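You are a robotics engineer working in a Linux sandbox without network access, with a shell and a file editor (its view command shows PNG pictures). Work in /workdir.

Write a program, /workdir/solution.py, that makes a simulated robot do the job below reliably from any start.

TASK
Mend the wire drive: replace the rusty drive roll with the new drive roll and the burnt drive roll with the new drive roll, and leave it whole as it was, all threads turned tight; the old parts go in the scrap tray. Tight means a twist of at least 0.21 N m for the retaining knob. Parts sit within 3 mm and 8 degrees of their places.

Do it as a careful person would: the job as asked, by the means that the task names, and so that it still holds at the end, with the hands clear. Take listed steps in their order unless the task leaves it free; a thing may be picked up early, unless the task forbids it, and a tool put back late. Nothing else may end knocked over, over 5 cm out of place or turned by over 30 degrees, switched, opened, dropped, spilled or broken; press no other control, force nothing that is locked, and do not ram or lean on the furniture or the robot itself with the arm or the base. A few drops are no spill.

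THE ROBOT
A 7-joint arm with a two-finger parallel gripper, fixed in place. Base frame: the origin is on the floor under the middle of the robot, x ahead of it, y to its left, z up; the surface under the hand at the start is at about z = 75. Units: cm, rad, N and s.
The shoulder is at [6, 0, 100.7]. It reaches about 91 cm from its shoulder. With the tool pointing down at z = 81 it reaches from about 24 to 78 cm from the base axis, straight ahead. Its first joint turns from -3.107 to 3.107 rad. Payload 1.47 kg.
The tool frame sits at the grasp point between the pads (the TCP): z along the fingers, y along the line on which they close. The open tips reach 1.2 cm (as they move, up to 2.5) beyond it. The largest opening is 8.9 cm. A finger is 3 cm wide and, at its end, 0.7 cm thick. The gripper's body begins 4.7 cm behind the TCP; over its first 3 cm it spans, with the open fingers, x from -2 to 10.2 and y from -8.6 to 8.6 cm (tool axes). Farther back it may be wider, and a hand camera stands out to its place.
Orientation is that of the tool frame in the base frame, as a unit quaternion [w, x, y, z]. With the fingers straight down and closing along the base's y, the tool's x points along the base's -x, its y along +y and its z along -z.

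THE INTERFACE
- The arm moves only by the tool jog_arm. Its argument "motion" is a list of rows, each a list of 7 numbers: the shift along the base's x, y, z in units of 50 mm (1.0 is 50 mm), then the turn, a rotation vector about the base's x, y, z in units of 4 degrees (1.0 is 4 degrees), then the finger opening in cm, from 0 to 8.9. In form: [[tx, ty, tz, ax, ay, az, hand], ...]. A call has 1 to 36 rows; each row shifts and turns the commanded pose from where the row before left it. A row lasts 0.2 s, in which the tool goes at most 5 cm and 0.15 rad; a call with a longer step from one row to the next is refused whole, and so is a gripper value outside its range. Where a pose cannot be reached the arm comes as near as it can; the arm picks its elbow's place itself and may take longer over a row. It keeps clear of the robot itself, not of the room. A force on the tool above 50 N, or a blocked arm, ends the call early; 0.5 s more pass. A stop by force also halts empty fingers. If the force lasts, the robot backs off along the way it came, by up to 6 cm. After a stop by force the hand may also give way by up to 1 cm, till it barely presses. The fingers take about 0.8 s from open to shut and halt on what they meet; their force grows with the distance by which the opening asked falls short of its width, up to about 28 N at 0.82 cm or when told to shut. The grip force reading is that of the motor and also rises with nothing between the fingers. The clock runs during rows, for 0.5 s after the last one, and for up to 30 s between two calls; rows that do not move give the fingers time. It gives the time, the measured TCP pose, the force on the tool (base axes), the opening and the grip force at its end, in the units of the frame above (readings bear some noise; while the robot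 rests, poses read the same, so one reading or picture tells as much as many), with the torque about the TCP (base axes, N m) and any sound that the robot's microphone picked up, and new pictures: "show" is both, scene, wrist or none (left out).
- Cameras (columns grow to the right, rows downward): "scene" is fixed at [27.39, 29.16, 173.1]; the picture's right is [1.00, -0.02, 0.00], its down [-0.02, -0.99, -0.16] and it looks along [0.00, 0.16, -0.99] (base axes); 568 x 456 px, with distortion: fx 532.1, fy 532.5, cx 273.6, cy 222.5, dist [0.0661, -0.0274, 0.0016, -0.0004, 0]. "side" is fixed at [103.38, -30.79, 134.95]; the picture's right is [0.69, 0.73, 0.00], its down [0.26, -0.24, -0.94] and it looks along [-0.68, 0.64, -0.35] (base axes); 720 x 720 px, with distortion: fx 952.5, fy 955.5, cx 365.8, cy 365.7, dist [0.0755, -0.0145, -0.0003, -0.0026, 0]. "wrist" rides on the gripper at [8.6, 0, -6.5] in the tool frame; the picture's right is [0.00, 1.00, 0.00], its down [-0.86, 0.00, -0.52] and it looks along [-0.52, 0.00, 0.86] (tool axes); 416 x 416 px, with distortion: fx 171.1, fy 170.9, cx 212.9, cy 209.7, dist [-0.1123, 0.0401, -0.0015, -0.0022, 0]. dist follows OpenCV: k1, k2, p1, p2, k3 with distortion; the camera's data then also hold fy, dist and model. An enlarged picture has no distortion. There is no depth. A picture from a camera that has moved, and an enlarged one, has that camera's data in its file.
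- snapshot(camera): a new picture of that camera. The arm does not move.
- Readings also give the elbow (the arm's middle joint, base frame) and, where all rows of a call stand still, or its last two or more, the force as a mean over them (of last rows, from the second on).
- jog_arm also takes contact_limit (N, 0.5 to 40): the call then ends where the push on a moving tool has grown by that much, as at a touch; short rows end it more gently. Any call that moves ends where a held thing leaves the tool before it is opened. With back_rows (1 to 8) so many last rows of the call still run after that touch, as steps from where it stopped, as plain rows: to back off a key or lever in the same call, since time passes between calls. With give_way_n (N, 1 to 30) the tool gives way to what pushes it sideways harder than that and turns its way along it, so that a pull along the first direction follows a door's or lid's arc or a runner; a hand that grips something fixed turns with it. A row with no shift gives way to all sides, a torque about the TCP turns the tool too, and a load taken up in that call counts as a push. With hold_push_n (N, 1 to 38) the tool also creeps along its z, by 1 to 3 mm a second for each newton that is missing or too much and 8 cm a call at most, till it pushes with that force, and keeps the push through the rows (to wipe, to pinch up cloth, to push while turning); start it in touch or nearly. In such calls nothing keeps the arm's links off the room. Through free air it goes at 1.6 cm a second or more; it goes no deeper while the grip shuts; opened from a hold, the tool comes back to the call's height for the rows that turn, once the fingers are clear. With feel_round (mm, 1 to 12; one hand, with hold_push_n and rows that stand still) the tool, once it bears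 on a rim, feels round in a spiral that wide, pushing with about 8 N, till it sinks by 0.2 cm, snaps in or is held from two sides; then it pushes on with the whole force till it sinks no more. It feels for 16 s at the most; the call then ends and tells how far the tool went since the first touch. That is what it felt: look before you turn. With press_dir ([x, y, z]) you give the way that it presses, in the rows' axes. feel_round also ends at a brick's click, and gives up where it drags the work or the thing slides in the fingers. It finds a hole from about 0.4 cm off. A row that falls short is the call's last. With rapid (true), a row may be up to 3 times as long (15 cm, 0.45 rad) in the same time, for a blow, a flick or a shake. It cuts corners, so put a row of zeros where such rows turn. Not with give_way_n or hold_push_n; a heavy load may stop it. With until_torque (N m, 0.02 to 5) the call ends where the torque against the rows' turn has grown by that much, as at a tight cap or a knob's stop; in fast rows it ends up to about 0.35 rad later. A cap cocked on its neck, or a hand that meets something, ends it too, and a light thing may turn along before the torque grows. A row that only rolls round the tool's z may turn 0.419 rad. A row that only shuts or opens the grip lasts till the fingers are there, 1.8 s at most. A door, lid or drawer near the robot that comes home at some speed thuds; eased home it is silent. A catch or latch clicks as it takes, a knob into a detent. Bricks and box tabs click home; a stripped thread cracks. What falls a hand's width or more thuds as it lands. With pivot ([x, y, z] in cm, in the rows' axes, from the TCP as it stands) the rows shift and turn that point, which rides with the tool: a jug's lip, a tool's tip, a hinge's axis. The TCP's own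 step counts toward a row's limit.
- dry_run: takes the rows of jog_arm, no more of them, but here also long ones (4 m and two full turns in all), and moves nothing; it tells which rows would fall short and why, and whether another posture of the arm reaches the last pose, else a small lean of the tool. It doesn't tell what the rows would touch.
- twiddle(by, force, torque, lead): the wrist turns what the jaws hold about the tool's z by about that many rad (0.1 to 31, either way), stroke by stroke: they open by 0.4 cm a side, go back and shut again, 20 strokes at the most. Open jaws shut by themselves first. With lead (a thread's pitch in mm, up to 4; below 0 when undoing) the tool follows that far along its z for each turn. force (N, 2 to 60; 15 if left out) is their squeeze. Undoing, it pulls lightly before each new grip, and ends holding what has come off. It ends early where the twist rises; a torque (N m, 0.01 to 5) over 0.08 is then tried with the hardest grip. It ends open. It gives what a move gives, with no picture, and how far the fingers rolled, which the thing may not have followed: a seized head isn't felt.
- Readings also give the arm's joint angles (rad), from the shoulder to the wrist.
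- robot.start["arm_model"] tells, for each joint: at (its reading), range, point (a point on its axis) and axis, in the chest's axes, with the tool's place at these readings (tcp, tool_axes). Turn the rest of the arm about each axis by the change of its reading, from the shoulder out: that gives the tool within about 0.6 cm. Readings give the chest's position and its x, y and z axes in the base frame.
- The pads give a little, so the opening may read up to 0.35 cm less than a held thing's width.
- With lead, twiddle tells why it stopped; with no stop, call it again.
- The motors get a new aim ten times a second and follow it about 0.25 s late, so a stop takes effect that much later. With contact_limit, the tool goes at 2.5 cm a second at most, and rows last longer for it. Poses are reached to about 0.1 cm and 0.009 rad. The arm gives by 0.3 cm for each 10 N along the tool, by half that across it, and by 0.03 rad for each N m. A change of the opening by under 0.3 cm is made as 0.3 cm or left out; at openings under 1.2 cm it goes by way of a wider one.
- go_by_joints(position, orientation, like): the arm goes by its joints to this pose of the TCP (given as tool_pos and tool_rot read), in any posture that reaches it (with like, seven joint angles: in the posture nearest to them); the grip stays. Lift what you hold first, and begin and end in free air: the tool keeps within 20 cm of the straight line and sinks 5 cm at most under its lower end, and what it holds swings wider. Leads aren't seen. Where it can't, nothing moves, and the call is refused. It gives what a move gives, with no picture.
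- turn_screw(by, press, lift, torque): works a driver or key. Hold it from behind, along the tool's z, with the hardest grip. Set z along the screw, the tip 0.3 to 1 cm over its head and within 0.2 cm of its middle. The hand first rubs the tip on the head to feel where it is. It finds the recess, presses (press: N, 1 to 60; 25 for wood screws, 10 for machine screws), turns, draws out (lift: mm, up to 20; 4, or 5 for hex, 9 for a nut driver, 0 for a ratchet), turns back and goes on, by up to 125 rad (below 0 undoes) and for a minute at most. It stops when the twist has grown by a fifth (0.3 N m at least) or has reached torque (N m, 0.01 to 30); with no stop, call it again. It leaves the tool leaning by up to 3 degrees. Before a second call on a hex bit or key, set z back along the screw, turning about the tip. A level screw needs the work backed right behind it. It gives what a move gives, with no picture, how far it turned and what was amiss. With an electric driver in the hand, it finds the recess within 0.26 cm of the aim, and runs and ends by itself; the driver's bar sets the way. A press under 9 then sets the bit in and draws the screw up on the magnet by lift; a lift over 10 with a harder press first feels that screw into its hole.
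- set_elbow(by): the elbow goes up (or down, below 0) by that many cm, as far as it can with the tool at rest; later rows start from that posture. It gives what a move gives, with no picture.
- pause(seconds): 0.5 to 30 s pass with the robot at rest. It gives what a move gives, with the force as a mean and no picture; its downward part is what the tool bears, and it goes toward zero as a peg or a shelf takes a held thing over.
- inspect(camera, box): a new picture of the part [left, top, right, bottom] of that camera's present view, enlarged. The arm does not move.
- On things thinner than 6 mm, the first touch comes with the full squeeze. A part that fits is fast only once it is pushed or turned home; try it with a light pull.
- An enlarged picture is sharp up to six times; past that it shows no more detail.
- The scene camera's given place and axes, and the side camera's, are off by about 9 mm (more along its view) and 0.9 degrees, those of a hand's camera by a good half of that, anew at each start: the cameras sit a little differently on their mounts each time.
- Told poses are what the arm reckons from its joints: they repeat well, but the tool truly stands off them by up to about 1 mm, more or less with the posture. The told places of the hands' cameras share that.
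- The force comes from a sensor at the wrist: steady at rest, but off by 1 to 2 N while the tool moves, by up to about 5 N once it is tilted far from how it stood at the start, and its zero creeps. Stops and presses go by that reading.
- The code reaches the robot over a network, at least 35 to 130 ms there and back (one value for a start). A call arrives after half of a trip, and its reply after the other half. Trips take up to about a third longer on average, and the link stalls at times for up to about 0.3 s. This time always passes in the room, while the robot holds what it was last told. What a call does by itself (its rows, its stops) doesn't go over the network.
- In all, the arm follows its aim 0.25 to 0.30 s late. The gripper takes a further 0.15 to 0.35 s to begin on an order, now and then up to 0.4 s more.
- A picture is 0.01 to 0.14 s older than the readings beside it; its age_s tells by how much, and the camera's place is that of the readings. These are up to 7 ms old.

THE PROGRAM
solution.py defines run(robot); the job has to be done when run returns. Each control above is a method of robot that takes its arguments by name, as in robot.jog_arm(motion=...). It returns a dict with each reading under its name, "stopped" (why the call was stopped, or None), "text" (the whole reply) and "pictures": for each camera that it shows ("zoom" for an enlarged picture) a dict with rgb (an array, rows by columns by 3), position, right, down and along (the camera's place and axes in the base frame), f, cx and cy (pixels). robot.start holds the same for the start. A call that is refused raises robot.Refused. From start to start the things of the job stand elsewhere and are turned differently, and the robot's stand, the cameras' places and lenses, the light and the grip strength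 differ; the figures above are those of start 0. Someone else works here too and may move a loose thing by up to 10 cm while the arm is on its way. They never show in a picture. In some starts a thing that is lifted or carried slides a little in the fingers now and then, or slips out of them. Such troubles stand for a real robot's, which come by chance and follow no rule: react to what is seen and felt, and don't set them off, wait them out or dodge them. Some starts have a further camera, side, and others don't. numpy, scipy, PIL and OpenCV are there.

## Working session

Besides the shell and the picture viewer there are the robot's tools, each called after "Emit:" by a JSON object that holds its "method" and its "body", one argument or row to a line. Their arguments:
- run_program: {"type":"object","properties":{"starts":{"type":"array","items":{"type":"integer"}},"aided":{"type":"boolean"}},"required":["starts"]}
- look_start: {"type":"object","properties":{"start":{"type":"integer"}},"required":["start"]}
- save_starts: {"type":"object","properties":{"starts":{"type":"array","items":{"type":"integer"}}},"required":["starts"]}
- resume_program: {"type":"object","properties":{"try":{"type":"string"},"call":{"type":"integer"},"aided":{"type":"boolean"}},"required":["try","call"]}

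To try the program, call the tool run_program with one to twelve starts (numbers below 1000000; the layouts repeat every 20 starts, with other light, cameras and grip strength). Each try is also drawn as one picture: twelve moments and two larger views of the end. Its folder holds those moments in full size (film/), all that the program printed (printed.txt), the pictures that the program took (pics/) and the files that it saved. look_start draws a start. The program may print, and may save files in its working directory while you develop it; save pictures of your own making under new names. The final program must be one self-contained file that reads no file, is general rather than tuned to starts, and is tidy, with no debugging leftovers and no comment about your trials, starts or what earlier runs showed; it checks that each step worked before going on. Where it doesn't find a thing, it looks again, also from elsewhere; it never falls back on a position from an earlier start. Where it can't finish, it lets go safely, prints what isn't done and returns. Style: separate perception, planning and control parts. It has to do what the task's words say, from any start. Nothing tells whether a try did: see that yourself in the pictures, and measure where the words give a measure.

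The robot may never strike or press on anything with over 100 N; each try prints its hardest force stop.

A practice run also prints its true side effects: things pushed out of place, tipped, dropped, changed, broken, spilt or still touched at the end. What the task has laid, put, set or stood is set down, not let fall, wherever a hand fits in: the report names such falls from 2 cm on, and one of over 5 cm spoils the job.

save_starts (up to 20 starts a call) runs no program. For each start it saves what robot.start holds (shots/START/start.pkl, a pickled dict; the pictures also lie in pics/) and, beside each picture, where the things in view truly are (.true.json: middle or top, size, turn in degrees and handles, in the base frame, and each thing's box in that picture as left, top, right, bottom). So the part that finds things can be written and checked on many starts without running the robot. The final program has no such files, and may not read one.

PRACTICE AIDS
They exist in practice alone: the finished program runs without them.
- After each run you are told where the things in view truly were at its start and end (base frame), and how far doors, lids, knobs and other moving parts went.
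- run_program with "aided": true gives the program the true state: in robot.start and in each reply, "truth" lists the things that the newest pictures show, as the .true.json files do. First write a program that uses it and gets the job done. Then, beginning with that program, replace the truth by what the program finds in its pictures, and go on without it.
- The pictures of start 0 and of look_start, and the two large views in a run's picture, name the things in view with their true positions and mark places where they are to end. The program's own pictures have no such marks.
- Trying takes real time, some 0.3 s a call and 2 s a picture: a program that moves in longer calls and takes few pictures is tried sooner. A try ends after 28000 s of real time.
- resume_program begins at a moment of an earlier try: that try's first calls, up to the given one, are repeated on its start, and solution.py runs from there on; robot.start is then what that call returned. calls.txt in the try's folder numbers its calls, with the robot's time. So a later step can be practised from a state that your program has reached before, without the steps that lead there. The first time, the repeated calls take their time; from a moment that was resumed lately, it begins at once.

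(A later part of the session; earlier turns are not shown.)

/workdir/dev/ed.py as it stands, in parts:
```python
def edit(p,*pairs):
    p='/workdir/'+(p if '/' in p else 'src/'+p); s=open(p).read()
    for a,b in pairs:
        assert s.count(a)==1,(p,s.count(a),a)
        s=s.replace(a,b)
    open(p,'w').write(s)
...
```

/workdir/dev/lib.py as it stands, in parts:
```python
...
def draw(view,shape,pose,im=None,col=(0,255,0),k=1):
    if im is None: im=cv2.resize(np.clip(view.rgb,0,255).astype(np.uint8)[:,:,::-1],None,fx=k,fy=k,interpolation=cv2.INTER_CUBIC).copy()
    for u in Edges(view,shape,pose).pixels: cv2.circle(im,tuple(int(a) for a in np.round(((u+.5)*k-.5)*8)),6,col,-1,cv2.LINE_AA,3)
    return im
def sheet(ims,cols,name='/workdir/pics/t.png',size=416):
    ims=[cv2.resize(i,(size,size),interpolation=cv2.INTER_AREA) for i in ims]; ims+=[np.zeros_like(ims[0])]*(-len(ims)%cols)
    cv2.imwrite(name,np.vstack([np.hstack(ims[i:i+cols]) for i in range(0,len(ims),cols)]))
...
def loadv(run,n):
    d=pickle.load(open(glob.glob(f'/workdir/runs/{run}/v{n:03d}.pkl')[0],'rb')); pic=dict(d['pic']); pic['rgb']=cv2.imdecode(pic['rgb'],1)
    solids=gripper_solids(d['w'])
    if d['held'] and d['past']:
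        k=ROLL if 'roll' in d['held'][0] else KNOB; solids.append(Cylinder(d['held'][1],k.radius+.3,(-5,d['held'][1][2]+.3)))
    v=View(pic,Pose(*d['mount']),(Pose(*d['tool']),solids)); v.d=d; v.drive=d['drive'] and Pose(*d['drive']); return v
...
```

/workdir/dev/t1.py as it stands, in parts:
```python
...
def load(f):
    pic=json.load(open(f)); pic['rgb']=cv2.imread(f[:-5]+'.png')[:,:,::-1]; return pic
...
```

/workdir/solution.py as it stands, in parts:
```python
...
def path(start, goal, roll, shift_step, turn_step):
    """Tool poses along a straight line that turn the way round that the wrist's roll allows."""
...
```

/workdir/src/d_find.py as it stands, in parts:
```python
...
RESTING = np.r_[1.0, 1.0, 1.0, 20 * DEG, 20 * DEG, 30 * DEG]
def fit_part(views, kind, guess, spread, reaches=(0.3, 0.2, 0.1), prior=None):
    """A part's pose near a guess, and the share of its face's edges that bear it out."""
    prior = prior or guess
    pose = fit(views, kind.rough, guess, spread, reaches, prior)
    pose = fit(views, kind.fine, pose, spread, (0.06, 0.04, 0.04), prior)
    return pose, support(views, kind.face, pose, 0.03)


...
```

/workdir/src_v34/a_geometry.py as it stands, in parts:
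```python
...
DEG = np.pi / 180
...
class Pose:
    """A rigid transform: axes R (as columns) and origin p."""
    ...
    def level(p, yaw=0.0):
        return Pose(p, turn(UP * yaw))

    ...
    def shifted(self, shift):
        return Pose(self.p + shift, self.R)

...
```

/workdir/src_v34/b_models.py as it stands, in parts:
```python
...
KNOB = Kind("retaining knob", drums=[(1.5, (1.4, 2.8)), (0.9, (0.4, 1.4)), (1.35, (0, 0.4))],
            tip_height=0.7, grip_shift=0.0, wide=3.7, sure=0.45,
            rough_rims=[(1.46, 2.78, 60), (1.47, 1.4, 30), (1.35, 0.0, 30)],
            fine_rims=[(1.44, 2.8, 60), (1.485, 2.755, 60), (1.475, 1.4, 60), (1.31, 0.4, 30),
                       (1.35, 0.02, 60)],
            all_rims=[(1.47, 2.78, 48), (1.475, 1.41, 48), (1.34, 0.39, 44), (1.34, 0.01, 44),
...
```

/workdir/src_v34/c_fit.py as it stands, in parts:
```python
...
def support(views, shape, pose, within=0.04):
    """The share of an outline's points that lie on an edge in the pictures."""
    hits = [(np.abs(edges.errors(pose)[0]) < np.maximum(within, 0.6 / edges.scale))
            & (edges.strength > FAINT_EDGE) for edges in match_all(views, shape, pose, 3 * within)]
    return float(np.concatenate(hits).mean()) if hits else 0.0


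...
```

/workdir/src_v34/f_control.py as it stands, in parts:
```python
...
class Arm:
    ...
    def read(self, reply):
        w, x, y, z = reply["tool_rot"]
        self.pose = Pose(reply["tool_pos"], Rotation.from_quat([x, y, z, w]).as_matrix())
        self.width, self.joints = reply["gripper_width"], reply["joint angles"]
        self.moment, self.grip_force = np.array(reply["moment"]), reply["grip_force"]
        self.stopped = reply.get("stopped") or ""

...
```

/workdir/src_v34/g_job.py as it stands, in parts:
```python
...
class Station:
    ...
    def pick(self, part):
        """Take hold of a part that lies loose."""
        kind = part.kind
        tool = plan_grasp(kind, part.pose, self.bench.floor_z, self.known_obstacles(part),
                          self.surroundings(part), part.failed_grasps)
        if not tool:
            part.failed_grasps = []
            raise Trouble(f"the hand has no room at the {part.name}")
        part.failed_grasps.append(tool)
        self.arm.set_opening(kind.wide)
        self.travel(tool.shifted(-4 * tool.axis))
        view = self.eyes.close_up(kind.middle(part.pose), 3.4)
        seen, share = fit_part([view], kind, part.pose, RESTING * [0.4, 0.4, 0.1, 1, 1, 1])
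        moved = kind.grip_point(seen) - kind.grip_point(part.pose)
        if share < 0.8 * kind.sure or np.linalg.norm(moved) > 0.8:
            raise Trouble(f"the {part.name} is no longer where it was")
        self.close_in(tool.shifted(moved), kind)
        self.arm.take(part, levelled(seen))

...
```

```bash
cd /workdir && sed -n 62,222p src/d_find.py; grep -n "sure" src/b_models.py
```

```text
UPRIGHT = np.r_[2.0, 2.0, 0.03, 0.1 * DEG, 0.1 * DEG, 10 * DEG]
UNKNOWN = np.r_[2.0, 2.0, 1.0, 2 * DEG, 2 * DEG, 10 * DEG]


def fit_drive(view, guess, spread=UPRIGHT, reach=0.0):
    """The drive's pose in one view, and the share of the gears' teeth that bear it out."""
    pose = guess
    if reach:
        edges = Edges(view, DRIVE.rough, guess)
        if len(edges.points) < 30:
            return guess, 0.0
        shift = edges.best_shift(reach)
        ray = unit(guess.p - view.camera.p)
        pose = guess.shifted(shift - ray * shift[2] / ray[2])
        pose = fit([view], DRIVE.rough, pose, spread, (0.6, 0.45, 0.3), guess)
    pose = fit([view], DRIVE.rough, pose, spread, (0.25, 0.15), guess)
    pose = fit([view], DRIVE.fine, pose, spread, (0.1, 0.06), guess)
    return pose, support([view], DRIVE.gears, pose)


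def calibrate(sightings, mount, drive):
    """The hand camera's true place on its mount and the drive's pose, from views of the drive.

    Each sighting is a view and the drive's pose in its camera's axes.
    """
    prior = Pose.level([*drive.p[:2], SURFACE_Z - FOOT_Z], drive.yaw)
    spread = np.r_[3.0, 3.0, 1.0, 0.5 * DEG, 0.5 * DEG, 10 * DEG]
    matches = [Edges(view, DRIVE.fine, view.camera @ seen).match(0.06) for view, seen in sightings]
    for tolerance in (1.0, 0.2, 0.05, 0.03):
        drive, mount = adjust(matches, drive, prior, spread, tolerance, mount)
    for view, _ in sightings:
        view.camera = view.told @ mount
    return mount, drive


def colour_on(views, pose, radius, z, blockers=()):
    """The median colour on a circle about a pose's z axis."""
    points, colours = circle((0, 0, z), radius, 48).points, []
    for view in views:
        seen = view.sees(pose(points))
        if blockers:
            seen &= ~hidden_by(blockers, points, pose.inverse()(view.camera.p), 0.1)
        colours += list(view.sample(view.project(pose(points))[None], view.rgb)[0][seen])
    return np.median(colours, axis=0) if colours else np.ones(3)


def roll_state(colour):
    """Rust is brown and burnt steel violet; a new roll is grey, or mirrors the light blue above."""
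    red, green, blue = colour / colour.mean()
    return "rusty" if red - green > 0.25 else "burnt" if blue > 1.08 and green < 0.96 else "new"


def is_black(colour):
    return colour.max() < 0.6 and np.ptp(colour) < 0.35 * colour.mean()


def spot_rounds(view, kind, centre, half, count=6):
    """Scores and places of what looks most like a part's top face, on the centre's level."""
    plan = Plan(view, centre, half, scale=8)
    image = np.sqrt(plan.rgb + 20) * 20
    gx, gy = (cv2.Sobel(image, cv2.CV_32F, *order) / 8 for order in ((1, 0), (0, 1)))
    rings = [kind.radius] + ([1.05] if kind.bore else [])
    evidence = [[] for _ in rings]
    roughness = 0

    def at(values, radius, a):
        shift = np.array([[1, 0, -radius * plan.scale * np.cos(a)],
                          [0, 1, -radius * plan.scale * np.sin(a)]])
        return cv2.warpAffine(values, shift, values.shape)

    for a in np.arange(24) * np.pi / 12:
        out = np.linalg.norm(gx * np.cos(a) + gy * np.sin(a), axis=-1)
        round_about = np.linalg.norm(gy * np.cos(a) - gx * np.sin(a), axis=-1)
        edge = np.sqrt(np.clip((out - round_about) / 15, 0, 1)).astype(np.float32) * plan.seen
        for found, radius in zip(evidence, rings):
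            found.append(np.max([at(edge, radius * s, a) for s in (0.86, 0.93, 1, 1.07)], axis=0))
        busy = np.clip(np.hypot(out, round_about) / 25, 0, 1).astype(np.float32)
        roughness = roughness + at(busy, 0.74 * kind.radius if kind.bore else 0.7, a) / 24
    score = np.prod([np.mean(found, axis=0) for found in evidence], axis=0) ** (1 / len(rings))
    score = cv2.GaussianBlur(score * (1 - roughness), (0, 0), 1.0)
    rows, columns = np.nonzero((score == ndimage.maximum_filter(score, 17)) & (score > 0.25))
    order = np.argsort(-score[rows, columns])[:count]
    return [(float(score[r, c]), plan.point(c, r)) for r, c in zip(rows[order], columns[order])]


RESTING = np.r_[1.0, 1.0, 1.0, 20 * DEG, 20 * DEG, 30 * DEG]


def fit_part(views, kind, guess, spread, reaches=(0.3, 0.2, 0.1), prior=None):
    """A part's pose near a guess, and the share of its face's edges that bear it out."""
    prior = prior or guess
    pose = fit(views, kind.rough, guess, spread, reaches, prior)
    pose = fit(views, kind.fine, pose, spread, (0.06, 0.04, 0.04), prior)
    return pose, support(views, kind.face, pose, 0.03)


def fit_standing(view, kind, top):
    """A part whose top face is near a point; a roll may lean and be turned any way."""
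    if not kind.bore:
        guess = Pose(top - kind.height * UP)
        guess = guess.shifted(Edges(view, kind.rough, guess).best_shift(1.0))
        return fit_part([view], kind, guess, RESTING)
    results = []
    leans = [np.zeros(3)] + [20 * DEG * d for d in circle((0, 0, 0), 1, 6).points]
    for lean in leans:
        for yaw in np.arange(3) * HEX_STEP / 3:
            axes = turn(lean) @ turn(UP * yaw)
            guess = Pose(top - kind.height * axes[:, 2], axes)
            results.append(fit_part([view], kind, guess, RESTING, (0.5, 0.35, 0.2, 0.1)))
            if results[-1][1] > 0.9:
                return results[-1]
    return max(results, key=lambda result: result[1])


def fallen_guesses(views, kind, near):
    """Poses, unlike each other, at which a part's outline roughly suits the views."""
    span = np.arange(-1.8, 1.9, 0.15)
    grid = np.stack(np.meshgrid(span, span, span), -1)
    axes = np.vstack([directions(100), circle((0, 0, 0), 1, 24).points, UP])
    lookups, found = {}, []
    for axis in axes[axes @ [0, 1e-3, 1] >= 0] if kind.bore else axes:
        pose, total = Pose(near - axis * kind.height / 2, swing(UP, axis)), 0
        for view in views:
            shifts, scores = Edges(view, kind.contour, pose).shift_scores(2.2, 0.13)
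            if view not in lookups:
                local, there = view.camera.inverse()(near), view.camera.inverse()(near + grid)
                seen_shifts = there[..., :2] * local[2] / there[..., 2:] - local[:2]
                lookups[view] = cKDTree(shifts).query(seen_shifts)[1]
            total = total + scores[lookups[view]]
        peaks = total == ndimage.maximum_filter(total, 9)
        found += [(score, pose.shifted(shift)) for score, shift in zip(total[peaks], grid[peaks])]
    guesses = []
    for _, pose in sorted(found, key=lambda guess: -guess[0]):
        gaps = [np.linalg.norm((kind.middle(pose) - kind.middle(other))[:2]) for other in guesses]
        if np.count_nonzero(np.less(gaps, 0.7)) < 4:
            guesses.append(pose)
        if len(guesses) == 16:
            break
    return guesses


def fit_fallen(views, kind, near):
    """A part whose middle is near a point, however it lies, and the share that bears it out."""
    def best_of(guesses):
        poses = [fit(views, kind.contour, guess, RESTING, (0.35, 0.25, 0.15, 0.1, 0.06))
                 for guess in guesses]
        return max(((pose, support(views, kind.contour, pose)) for pose in poses),
                   key=lambda result: result[1])

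    pose, share = best_of(fallen_guesses(views, kind, near))
    spins = [Pose.level((0, 0, 0), yaw) for yaw in np.arange(4) * HEX_STEP / 4]
    pose, share = best_of(pose @ other for other in (spins if kind.bore else [Pose(), kind.flip]))
    return kind.facing(pose, UP), share


def redness(rgb):
    """How far colours are those of the scrap tray, from 0 to 1."""
    red, green, blue = np.moveaxis(rgb, -1, 0)
    return np.clip(((red - np.maximum(green, blue)) / (red + 10) - 0.25) / 0.25, 0, 1)


40:    the share sure of its outline lies on a picture's edges. Rims are circles, given by their
44:    def __init__(self, name, drums, tip_height, grip_shift, wide, sure, rough_rims, fine_rims,
46:        self.name, self.sure = name, sure
110:            tip_height=0.3, grip_shift=0.4, wide=4.8, sure=0.6,
115:            tip_height=0.7, grip_shift=0.0, wide=3.7, sure=0.45,
123:# with x along the wire and y towards the pressure rollers.
```

```bash
cd /workdir && python3 - <<'EOF'
import re,glob,numpy as np,collections
logs=sorted(glob.glob('runs/0[23][0-9]_*/log.txt'))
logs=[l for l in logs if int(l.split('/')[1][:3])>=25]
print(len(logs))
D=collections.defaultdict(list); C=collections.defaultdict(list)
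for f in logs:
    step=''
    for l in open(f):
        m=re.search(r'> (\w+) ?(.*)',l)
        if m: step=m[1]
        m=re.search(r'(fit_drive|fit_part|fit_standing|fit_held|fit_fallen|spot_drive) v\d+ \[.*\] (\S+) ',l)
        if m: D[m[1]].append((float(m[2]),f,l[:90],step))
        m=re.search(r'roll_state v\d+ (\w+)\[(.*?)\]',l)
        if m: C[m[1]].append([float(x) for x in m[2].split()])
        m=re.search(r'is_black v\d+ (\w+)\[(.*?)\]',l)
        if m: C['black'+m[1]].append([float(x) for x in m[2].split()])
for k,v in D.items():
    a=np.array([x[0] for x in v]); print(k,len(a),np.histogram(a,np.arange(0,1.11,0.1)-1e-6)[0])
for k,v in C.items():
    a=np.array(v); print(k,len(a),'min',a.min(0),'max',a.max(0),'r-g',np.percentile(a[:,0]-a[:,1],[0,5,95,100]).round(2), 'ptp/mean',np.percentile(np.ptp(a,axis=1)/a.mean(1),[0,95,100]).round(2))
EOF
```

```text
65
spot_drive 72 [ 0  0  0  0  1  2  5 56  8  0  0]
fit_drive 1701 [   8    4    0    0    0    0    1    0   31 1041  616]
fit_part 2106 [438 760 251  31  13  60  29  18 146 341  19]
fit_held 452 [  0   0   0   0   4  10  33 118 110 177   0]
fit_standing 528 [  2  14  66  90  49   5   1   5  10 176 110]
fit_fallen 405 [ 11  20 141 117  20   5  24  31  19  17   0]
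rusty 107 min [1.34 0.94 0.68] max [1.38 0.95 0.71] r-g [0.39 0.4  0.43 0.44] ptp/mean [0.63 0.69 0.7 ]
new 161 min [0.9  0.99 0.94] max [1.05 1.07 1.07] r-g [-0.13 -0.02  0.02  0.05] ptp/mean [0.   0.08 0.17]
blackTrue 108 min [0.19 0.18 0.18] max [0.56 0.55 0.54] r-g [0.   0.   0.02 0.02] ptp/mean [0.   0.06 0.1 ]
blackFalse 16 min [0.95 0.94 0.93] max [1.41 1.4  1.31] r-g [0.   0.   0.02 0.03] ptp/mean [0.02 0.07 0.07]
burnt 58 min [0.84 0.9  1.23] max [0.87 0.91 1.26] r-g [-0.07 -0.06 -0.04 -0.03] ptp/mean [0.36 0.41 0.42]
```

```bash
cd /workdir && grep "is_black" runs/*/log.txt | python3 -c "
import sys,re
R=[]
for l in sys.stdin:
    m=re.search(r'is_black v\d+ (\w+)\[(.*?)\]',l); c=[float(x) for x in m[2].split()]; R.append((max(c),l.strip()))
R.sort()
print(len(R))
for a,l in R:
    if 0.42<a<1.1: print(l[:130])
"; python3 - <<'EOF'
import re,glob,numpy as np,collections
logs=[l for l in sorted(glob.glob('/workdir/runs/0[23][0-9]_*/log.txt')) if int(l.split('/')[3][:3])>=25]
best=collections.defaultdict(float); cnt=collections.Counter(); st={}
for f in logs:
    step=''
    for l in open(f):
        m=re.search(r'> (\w+) ?(.*)',l)
        if m: step=m[1]+' '+m[2].strip()[:12]
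        m=re.search(r'fit_part (v\d+) \[.*\] (\S+) ',l)
        if m:
            k=(f,m[1]); best[k]=max(best[k],float(m[2])); cnt[k]+=1; st[k]=step
G=collections.defaultdict(list)
for k in best: G[cnt[k], st[k].split()[0], 'knob' in st[k] or 'retain' in st[k]].append(best[k])
for k,v in sorted(G.items()): print(k,len(v),np.sort(v)[:10],np.median(v))
EOF
```

```text
161
runs/029_start0/log.txt: 591.9    is_black v76 True[0.43 0.43 0.42] 0.0s
runs/029_start17/log.txt: 896.4    is_black v138 True[0.43 0.41 0.41] 0.0s
runs/033_start72/log.txt:1089.3    is_black v110 True[0.43 0.42 0.41] 0.0s
runs/029_start1/log.txt: 474.5    is_black v56 True[0.44 0.43 0.42] 0.0s
runs/029_start8/log.txt: 542.9    is_black v66 True[0.44 0.43 0.42] 0.0s
runs/030_start2/log.txt: 705.3    is_black v109 True[0.44 0.43 0.42] 0.0s
runs/030_start33/log.txt: 635.9    is_black v91 True[0.44 0.43 0.42] 0.0s
runs/029_start17/log.txt: 936.2    is_black v146 True[0.45 0.43 0.43] 0.0s
runs/021_start1/log.txt: 613.8    is_black v87 True[0.46 0.46 0.45] 0.0s
runs/029_start0/log.txt: 652.1    is_black v86 True[0.46 0.46 0.45] 0.0s
runs/029_start1/log.txt: 529.4    is_black v65 True[0.46 0.45 0.44] 0.0s
runs/029_start8/log.txt: 626.6    is_black v78 True[0.46 0.45 0.45] 0.0s
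runs/032_start41/log.txt: 471.5    is_black v55 True[0.46 0.46 0.45] 0.0s
runs/029_start15/log.txt: 599.5    is_black v74 True[0.47 0.46 0.45] 0.0s
runs/032_start39/log.txt: 424.4    is_black v48 True[0.47 0.46 0.45] 0.0s
runs/032_start41/log.txt:1107.0    is_black v106 True[0.48 0.47 0.46] 0.0s
runs/032_start52/log.txt: 511.1    is_black v78 True[0.48 0.47 0.45] 0.0s
runs/030_start19/log.txt: 424.6    is_black v48 True[0.49 0.48 0.47] 0.0s
runs/030_start26/log.txt: 686.0    is_black v100 True[0.49 0.47 0.46] 0.0s
runs/033_start59/log.txt: 425.8    is_black v50 True[0.5  0.49 0.47] 0.0s
runs/033_start61/log.txt: 439.1    is_black v50 True[0.52 0.51 0.5 ] 0.0s
runs/033_start59/log.txt:1022.5    is_black v93 True[0.53 0.51 0.5 ] 0.0s
runs/033_start61/log.txt:1041.0    is_black v93 True[0.54 0.53 0.51] 0.0s
runs/032_start39/log.txt:1840.7    is_black v287 True[0.56 0.55 0.54] 0.0s
runs/029_start17/log.txt: 469.4    is_black v58 False[0.95 0.94 0.93] 0.0s
runs/031_start2/log.txt: 629.9    is_black v90 False[0.99 0.98 0.96] 0.0s
runs/031_start2/log.txt: 505.6    is_black v64 False[1.03 1.02 1.  ] 0.0s
runs/029_start13/log.txt: 419.1    is_black v51 False[1.04 1.03 1.  ] 0.0s
runs/029_start13/log.txt: 728.7    is_black v132 False[1.05 1.04 1.01] 0.0s
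runs/029_start17/log.txt: 666.0    is_black v98 False[1.05 1.05 1.03] 0.0s
runs/031_start2/log.txt:1156.0    is_black v217 False[1.05 1.04 1.02] 0.0s
runs/029_start13/log.txt: 588.0    is_black v94 False[1.07 1.06 1.04] 0.0s
runs/030_start19/log.txt: 748.0    is_black v114 False[1.07 1.06 1.04] 0.0s
runs/031_start2/log.txt:1229.1    is_black v233 False[1.07 1.06 1.04] 0.0s
(1, 'pick', False) 120 [0.   0.51 0.59 0.59 0.68 0.73 0.76 0.78 0.78 0.81] 0.93
(1, 'pick', True) 99 [0.25 0.35 0.43 0.45 0.47 0.47 0.47 0.5  0.5  0.5 ] 0.58
(3, 'line_up', False) 70 [0.94 0.94 0.94 0.94 0.95 0.95 0.95 0.95 0.95 0.95] 0.97
(3, 'mount_roll', False) 31 [0.23 0.23 0.23 0.24 0.24 0.24 0.24 0.25 0.25 0.25] 0.25
(6, 'line_up', True) 56 [0.82 0.83 0.85 0.85 0.87 0.87 0.87 0.87 0.87 0.87] 0.9
(6, 'mount_knob', True) 96 [0.13 0.13 0.13 0.13 0.15 0.15 0.15 0.15 0.17 0.17] 0.21000000000000002
(6, 'take_off_knob', True) 112 [0.15 0.15 0.15 0.17 0.17 0.17 0.18 0.18 0.2  0.2 ] 0.9
```

```bash
cd /workdir && python3 - <<'EOF'
import re,glob,numpy as np,collections
logs=[l for l in sorted(glob.glob('/workdir/runs/0[23][0-9]_*/log.txt')) if int(l.split('/')[3][:3])>=25]
out=[]
for f in logs:
    step=''
    for l in open(f):
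        m=re.search(r'> (\w+) ?(.*)',l)
        if m: step=m[1]+' '+m[2].strip()[:12]
        m=re.search(r'fit_part v(\d+) \[(.*)\] (\S+) ',l)
        if m and step.startswith('pick retain'): out.append((float(m[3]),f.split('/')[3],int(m[1]),m[2]))
out.sort()
for o in out[:16]: print(o)
import pickle; pickle.dump(out,open('/workdir/dev/picks.pkl','wb'))
EOF
sed -n 36,120p src/b_models.py; grep -n "def support" -A22 src/c_fit.py
```

```text
(0.25, '029_start17', 139, '23.41 48.92 79.89 y0.8 t2.6')
(0.35, '030_start33', 68, '24.11 58.55 81.85 y8.0 t43.3')
(0.43, '030_start33', 82, '24.29 58.57 81.73 y-2.2 t38.3')
(0.45, '033_start54', 101, '31.65 57.68 80.70 y28.3 t2.5')
(0.47, '032_start46', 112, '45.39 22.19 80.55 y-60.1 t2.5')
(0.47, '033_start59', 94, '18.69 58.95 79.95 y-28.1 t2.1')
(0.47, '033_start66', 114, '45.32 21.98 80.56 y-25.6 t2.4')
(0.5, '032_start39', 288, '18.47 58.98 79.96 y-13.8 t2.1')
(0.5, '032_start49', 92, '31.71 57.50 80.68 y7.7 t2.3')
(0.5, '033_start53', 101, '26.47 62.71 80.65 y-20.4 t1.9')
(0.5, '033_start56', 104, '31.53 52.75 80.58 y-17.6 t2.0')
(0.52, '029_start17', 147, '23.46 48.96 79.98 y-1.0 t1.8')
(0.52, '032_start42', 49, '21.64 62.68 80.67 y50.8 t2.3')
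(0.52, '032_start43', 49, '26.56 62.71 80.65 y39.6 t2.3')
(0.52, '032_start48', 119, '16.67 57.87 80.62 y-15.6 t2.3')
(0.52, '033_start57', 104, '31.63 57.66 80.58 y21.9 t2.1')
    """A turned part made of drums, with its origin in the bottom face and z along its axis.

    It is held by its first drum, with the fingertips tip_height over the bottom face and its axis
    grip_shift towards the camera; the fingers pass it at the opening wide. It counts as seen when
    the share sure of its outline lies on a picture's edges. Rims are circles, given by their
    radius, height and number of points.
    """

    def __init__(self, name, drums, tip_height, grip_shift, wide, sure, rough_rims, fine_rims,
                 all_rims, bore=None):
        self.name, self.sure = name, sure
        self.tip_height, self.grip_shift, self.wide = tip_height, grip_shift, wide
        self.solids = [Cylinder((0, 0), radius, z) for radius, z in drums]
        self.radius, (waist, self.height) = drums[0]
        self.width, self.grip_height = 2 * self.radius, (waist + self.height) / 2
        self.flip = Pose(self.height * UP, turn([np.pi, 0, 0]))
        self.rough_rims, self.fine_rims, self.all_rims = rough_rims, fine_rims, all_rims
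        self.rim_points = np.vstack([circle((0, 0, z), radius, 24).points
                                     for radius, ends in drums for z in ends])
        self.bore = []
        if bore:
            a = (np.arange(6) + 0.5) * np.pi / 3
            corners = np.c_[np.cos(a), np.sin(a), 0 * a] * bore / np.cos(np.pi / 6)
            self.bore = [polygon(corners + UP * z, 0.1, margin=0.1) for z in (self.height, 0)]

    def visible(self, rims, more, eye):
        first, *others = [circle((0, 0, z), radius, count) for radius, z, count in rims] + more
        outline = sum(others, first)
        return outline.only(~hidden_by(self.solids, outline.points, eye))

    def contour(self, eye):
        """The edges that are seen from whichever side the eye is on."""
        flanks, distance = [], np.linalg.norm(eye[:2])
        for drum in self.solids:
            if distance > 2 * drum.radius:
                z = np.arange(drum.z[0] + 0.1, drum.z[1], 0.12)[:, None]
                for side in (-1, 1):
                    a = np.arctan2(eye[1], eye[0]) + side * np.arccos(drum.radius / distance)
                    flanks.append(Outline(drum.radius * heading(a) + z * UP, 0 * z + UP))
        return self.visible(self.all_rims, self.bore + flanks, eye)

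    def from_above(self, rims, eye):
        if unit(eye - self.height * UP)[2] < 0.25:
            return self.contour(eye)
        return self.visible(rims, self.bore[:1], eye)

    def rough(self, eye):
        return self.from_above(self.rough_rims, eye)

    def fine(self, eye):
        return self.from_above(self.fine_rims, eye)

    def face(self, eye):
        return self.from_above(self.fine_rims[:1], eye)

    def cover(self, pose):
        return pose(np.vstack([solid.cover(0.4) for solid in self.solids] + [self.rim_points]))

    def middle(self, pose):
        return pose(self.height / 2 * UP)

    def grip_point(self, pose):
        return pose(self.grip_height * UP)

    def facing(self, pose, direction):
        """The same pose, told with the axis towards a direction if the part's ends are alike."""
        return pose @ self.flip if self.bore and pose.axis @ direction < 0 else pose

    def bottom(self, pose):
        """The height of the part's lowest point."""
        return pose(self.rim_points)[:, 2].min()


ROLL = Kind("drive roll", drums=[(2.0, (0, 1.4))], bore=0.98,
            tip_height=0.3, grip_shift=0.4, wide=4.8, sure=0.6,
            rough_rims=[(1.97, 1.38, 60)],
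            fine_rims=[(1.945, 1.4, 72), (2.0, 1.345, 36)],
            all_rims=[(1.97, 1.38, 60), (1.97, 0.02, 60), (2.0, 0.575, 20), (2.0, 0.825, 20)])
KNOB = Kind("retaining knob", drums=[(1.5, (1.4, 2.8)), (0.9, (0.4, 1.4)), (1.35, (0, 0.4))],
            tip_height=0.7, grip_shift=0.0, wide=3.7, sure=0.45,
            rough_rims=[(1.46, 2.78, 60), (1.47, 1.4, 30), (1.35, 0.0, 30)],
            fine_rims=[(1.44, 2.8, 60), (1.485, 2.755, 60), (1.475, 1.4, 60), (1.31, 0.4, 30),
                       (1.35, 0.02, 60)],
            all_rims=[(1.47, 2.78, 48), (1.475, 1.41, 48), (1.34, 0.39, 44), (1.34, 0.01, 44),
                      (0.44, 0.0, 30)])
164:def support(views, shape, pose, within=0.04):
165-    """The share of an outline's points that lie on an edge in the pictures."""
166-    hits = [(np.abs(edges.errors(pose)[0]) < np.maximum(within, 0.6 / edges.scale))
167-            & (edges.strength > FAINT_EDGE) for edges in match_all(views, shape, pose, 3 * within)]
168-    return float(np.concatenate(hits).mean()) if hits else 0.0
169-
170-
171-def fit(views, shape, pose, spread, reaches, prior=None):
172-    """The pose near a guess at which an outline lies on the edges of the pictures."""
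173-    prior = prior or pose
174-    for reach in reaches:
175-        pose, _ = adjust(match_all(views, shape, pose, reach), pose, prior, spread, reach / 4)
176-    return pose
177-
```

```bash
cd /workdir && cat > dev/t2.py <<'EOF'
exec(open('/workdir/dev/lib.py').read())
out=pickle.load(open('/workdir/dev/picks.pkl','rb'))
ims=[]; rows=[]
for sh,run,n,ps in out:
    x,y,z,yw,t=ps.split(); 
    if float(t[1:])>10: continue
    v=loadv(run,n); g=Pose.level([float(x),float(y),float(z)],float(yw[1:])*DEG)
    p,s=fit_part([v],KNOB,g,RESTING*[.4,.4,.1,1,1,1])
    c=support([v],KNOB.contour,p); r=support([v],KNOB.rough,p)
    neg=[]
    for d in ([2.2,0,0],[-2.2,0,0],[0,2.2,0],[0,-2.2,0]):
        q,s2=fit_part([v],KNOB,g.shifted(np.array(d)),RESTING*[.4,.4,.1,1,1,1]); neg.append((s2,support([v],KNOB.contour,q),support([v],KNOB.rough,q)))
    rows.append((s,c,r,*np.max(neg,0)))
    if len(ims)<8: ims.append(draw(v,KNOB.face,p,k=2)); print(run,n,np.round(rows[-1],2))
a=np.array(rows); print(np.percentile(a,[0,2,10,50,90,100],axis=0).round(2))
sheet(ims,4,size=380)
EOF
python3 dev/t2.py
```

```text
029_start17 139 [0.38 0.72 0.64 0.16 0.08 0.12]
033_start54 101 [0.6  0.74 0.86 0.3  0.28 0.28]
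032_start46 112 [0.58 0.7  0.8  0.27 0.21 0.28]
033_start59 94 [0.53 0.5  0.66 0.2  0.11 0.17]
033_start66 114 [0.58 0.68 0.8  0.25 0.19 0.18]
032_start39 288 [0.57 0.52 0.61 0.13 0.11 0.08]
032_start49 92 [0.55 0.71 0.77 0.34 0.27 0.32]
033_start53 101 [0.52 0.74 0.81 0.33 0.31 0.27]
[[0.16 0.3  0.33 0.03 0.03 0.04]
 [0.38 0.37 0.48 0.07 0.08 0.09]
 [0.53 0.53 0.65 0.12 0.11 0.12]
 [0.58 0.72 0.81 0.26 0.22 0.25]
 [0.68 0.77 0.91 0.36 0.31 0.34]
 [0.87 0.8  0.94 0.5  0.37 0.39]]
```

View /workdir/pics/t.png

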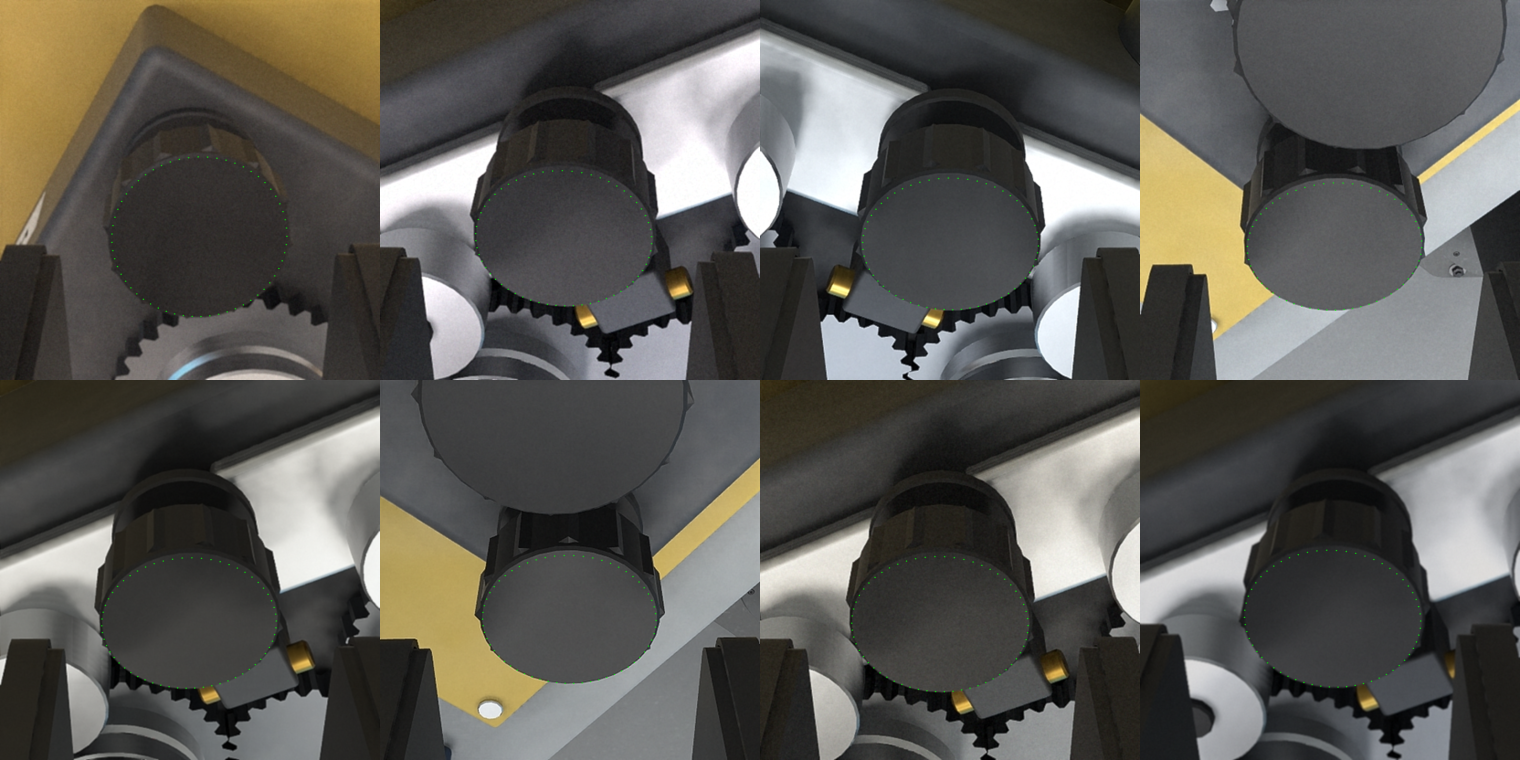

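```bash
cd /workdir && python3 - <<'EOF'
import sys; sys.path.insert(0,'dev')
from ed import edit
edit('g_job.py',("""        if share < 0.8 * kind.sure or np.linalg.norm(moved) > 0.8:
""","""        share = max(share, support([view], kind.rough, seen))
        if share < 0.8 * kind.sure or np.linalg.norm(moved) > 0.8:
"""))
edit('d_find.py',("colour.max() < 0.6 and","colour.max() < 0.75 and"))
EOF
./build.sh final && awk 'length>100' solution.py | wc -l && cp solution.py solution_final_040.py && grep -n "def spot_tray" -A20 solution.py
```

```text
2053 solution.py
0
859:def spot_tray(view, floor_z):
860-    """The score and pose of what looks most like the red tray; its long side is along y.
861-
862-    Whatever lies in the tray counts as red.
863-    """
864-    plan = Plan(view, *ground_of(view, floor_z + TRAY_RIM), scale=4)
865-
866-    def picture(x, y):
867-        return 1.0 * ((np.abs(x) < TRAY_SIZE[0] / 2) & (np.abs(y) < TRAY_SIZE[1] / 2))
868-
869-    ranges = [(-half - 1.5, half + 1.6) for half in TRAY_SIZE / 2]
870-    red = cv2.morphologyEx(redness(plan.rgb), cv2.MORPH_CLOSE,
871-                           cv2.getStructuringElement(cv2.MORPH_ELLIPSE, (21, 21)))
872-    values = np.maximum(red, ndimage.binary_fill_holes(red > 0.6))
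873-    values += np.random.default_rng(0).normal(0, 0.02, values.shape)
874-    score, pose = plan.best_match(values, picture, *ranges, np.arange(0, 180, 2) * DEG)
875-    return score, pose.shifted(-TRAY_RIM * UP)
876-
877-
878-class Sweep:
879-    """A view without distortion, made ready to be compared with others plane by plane."""
```

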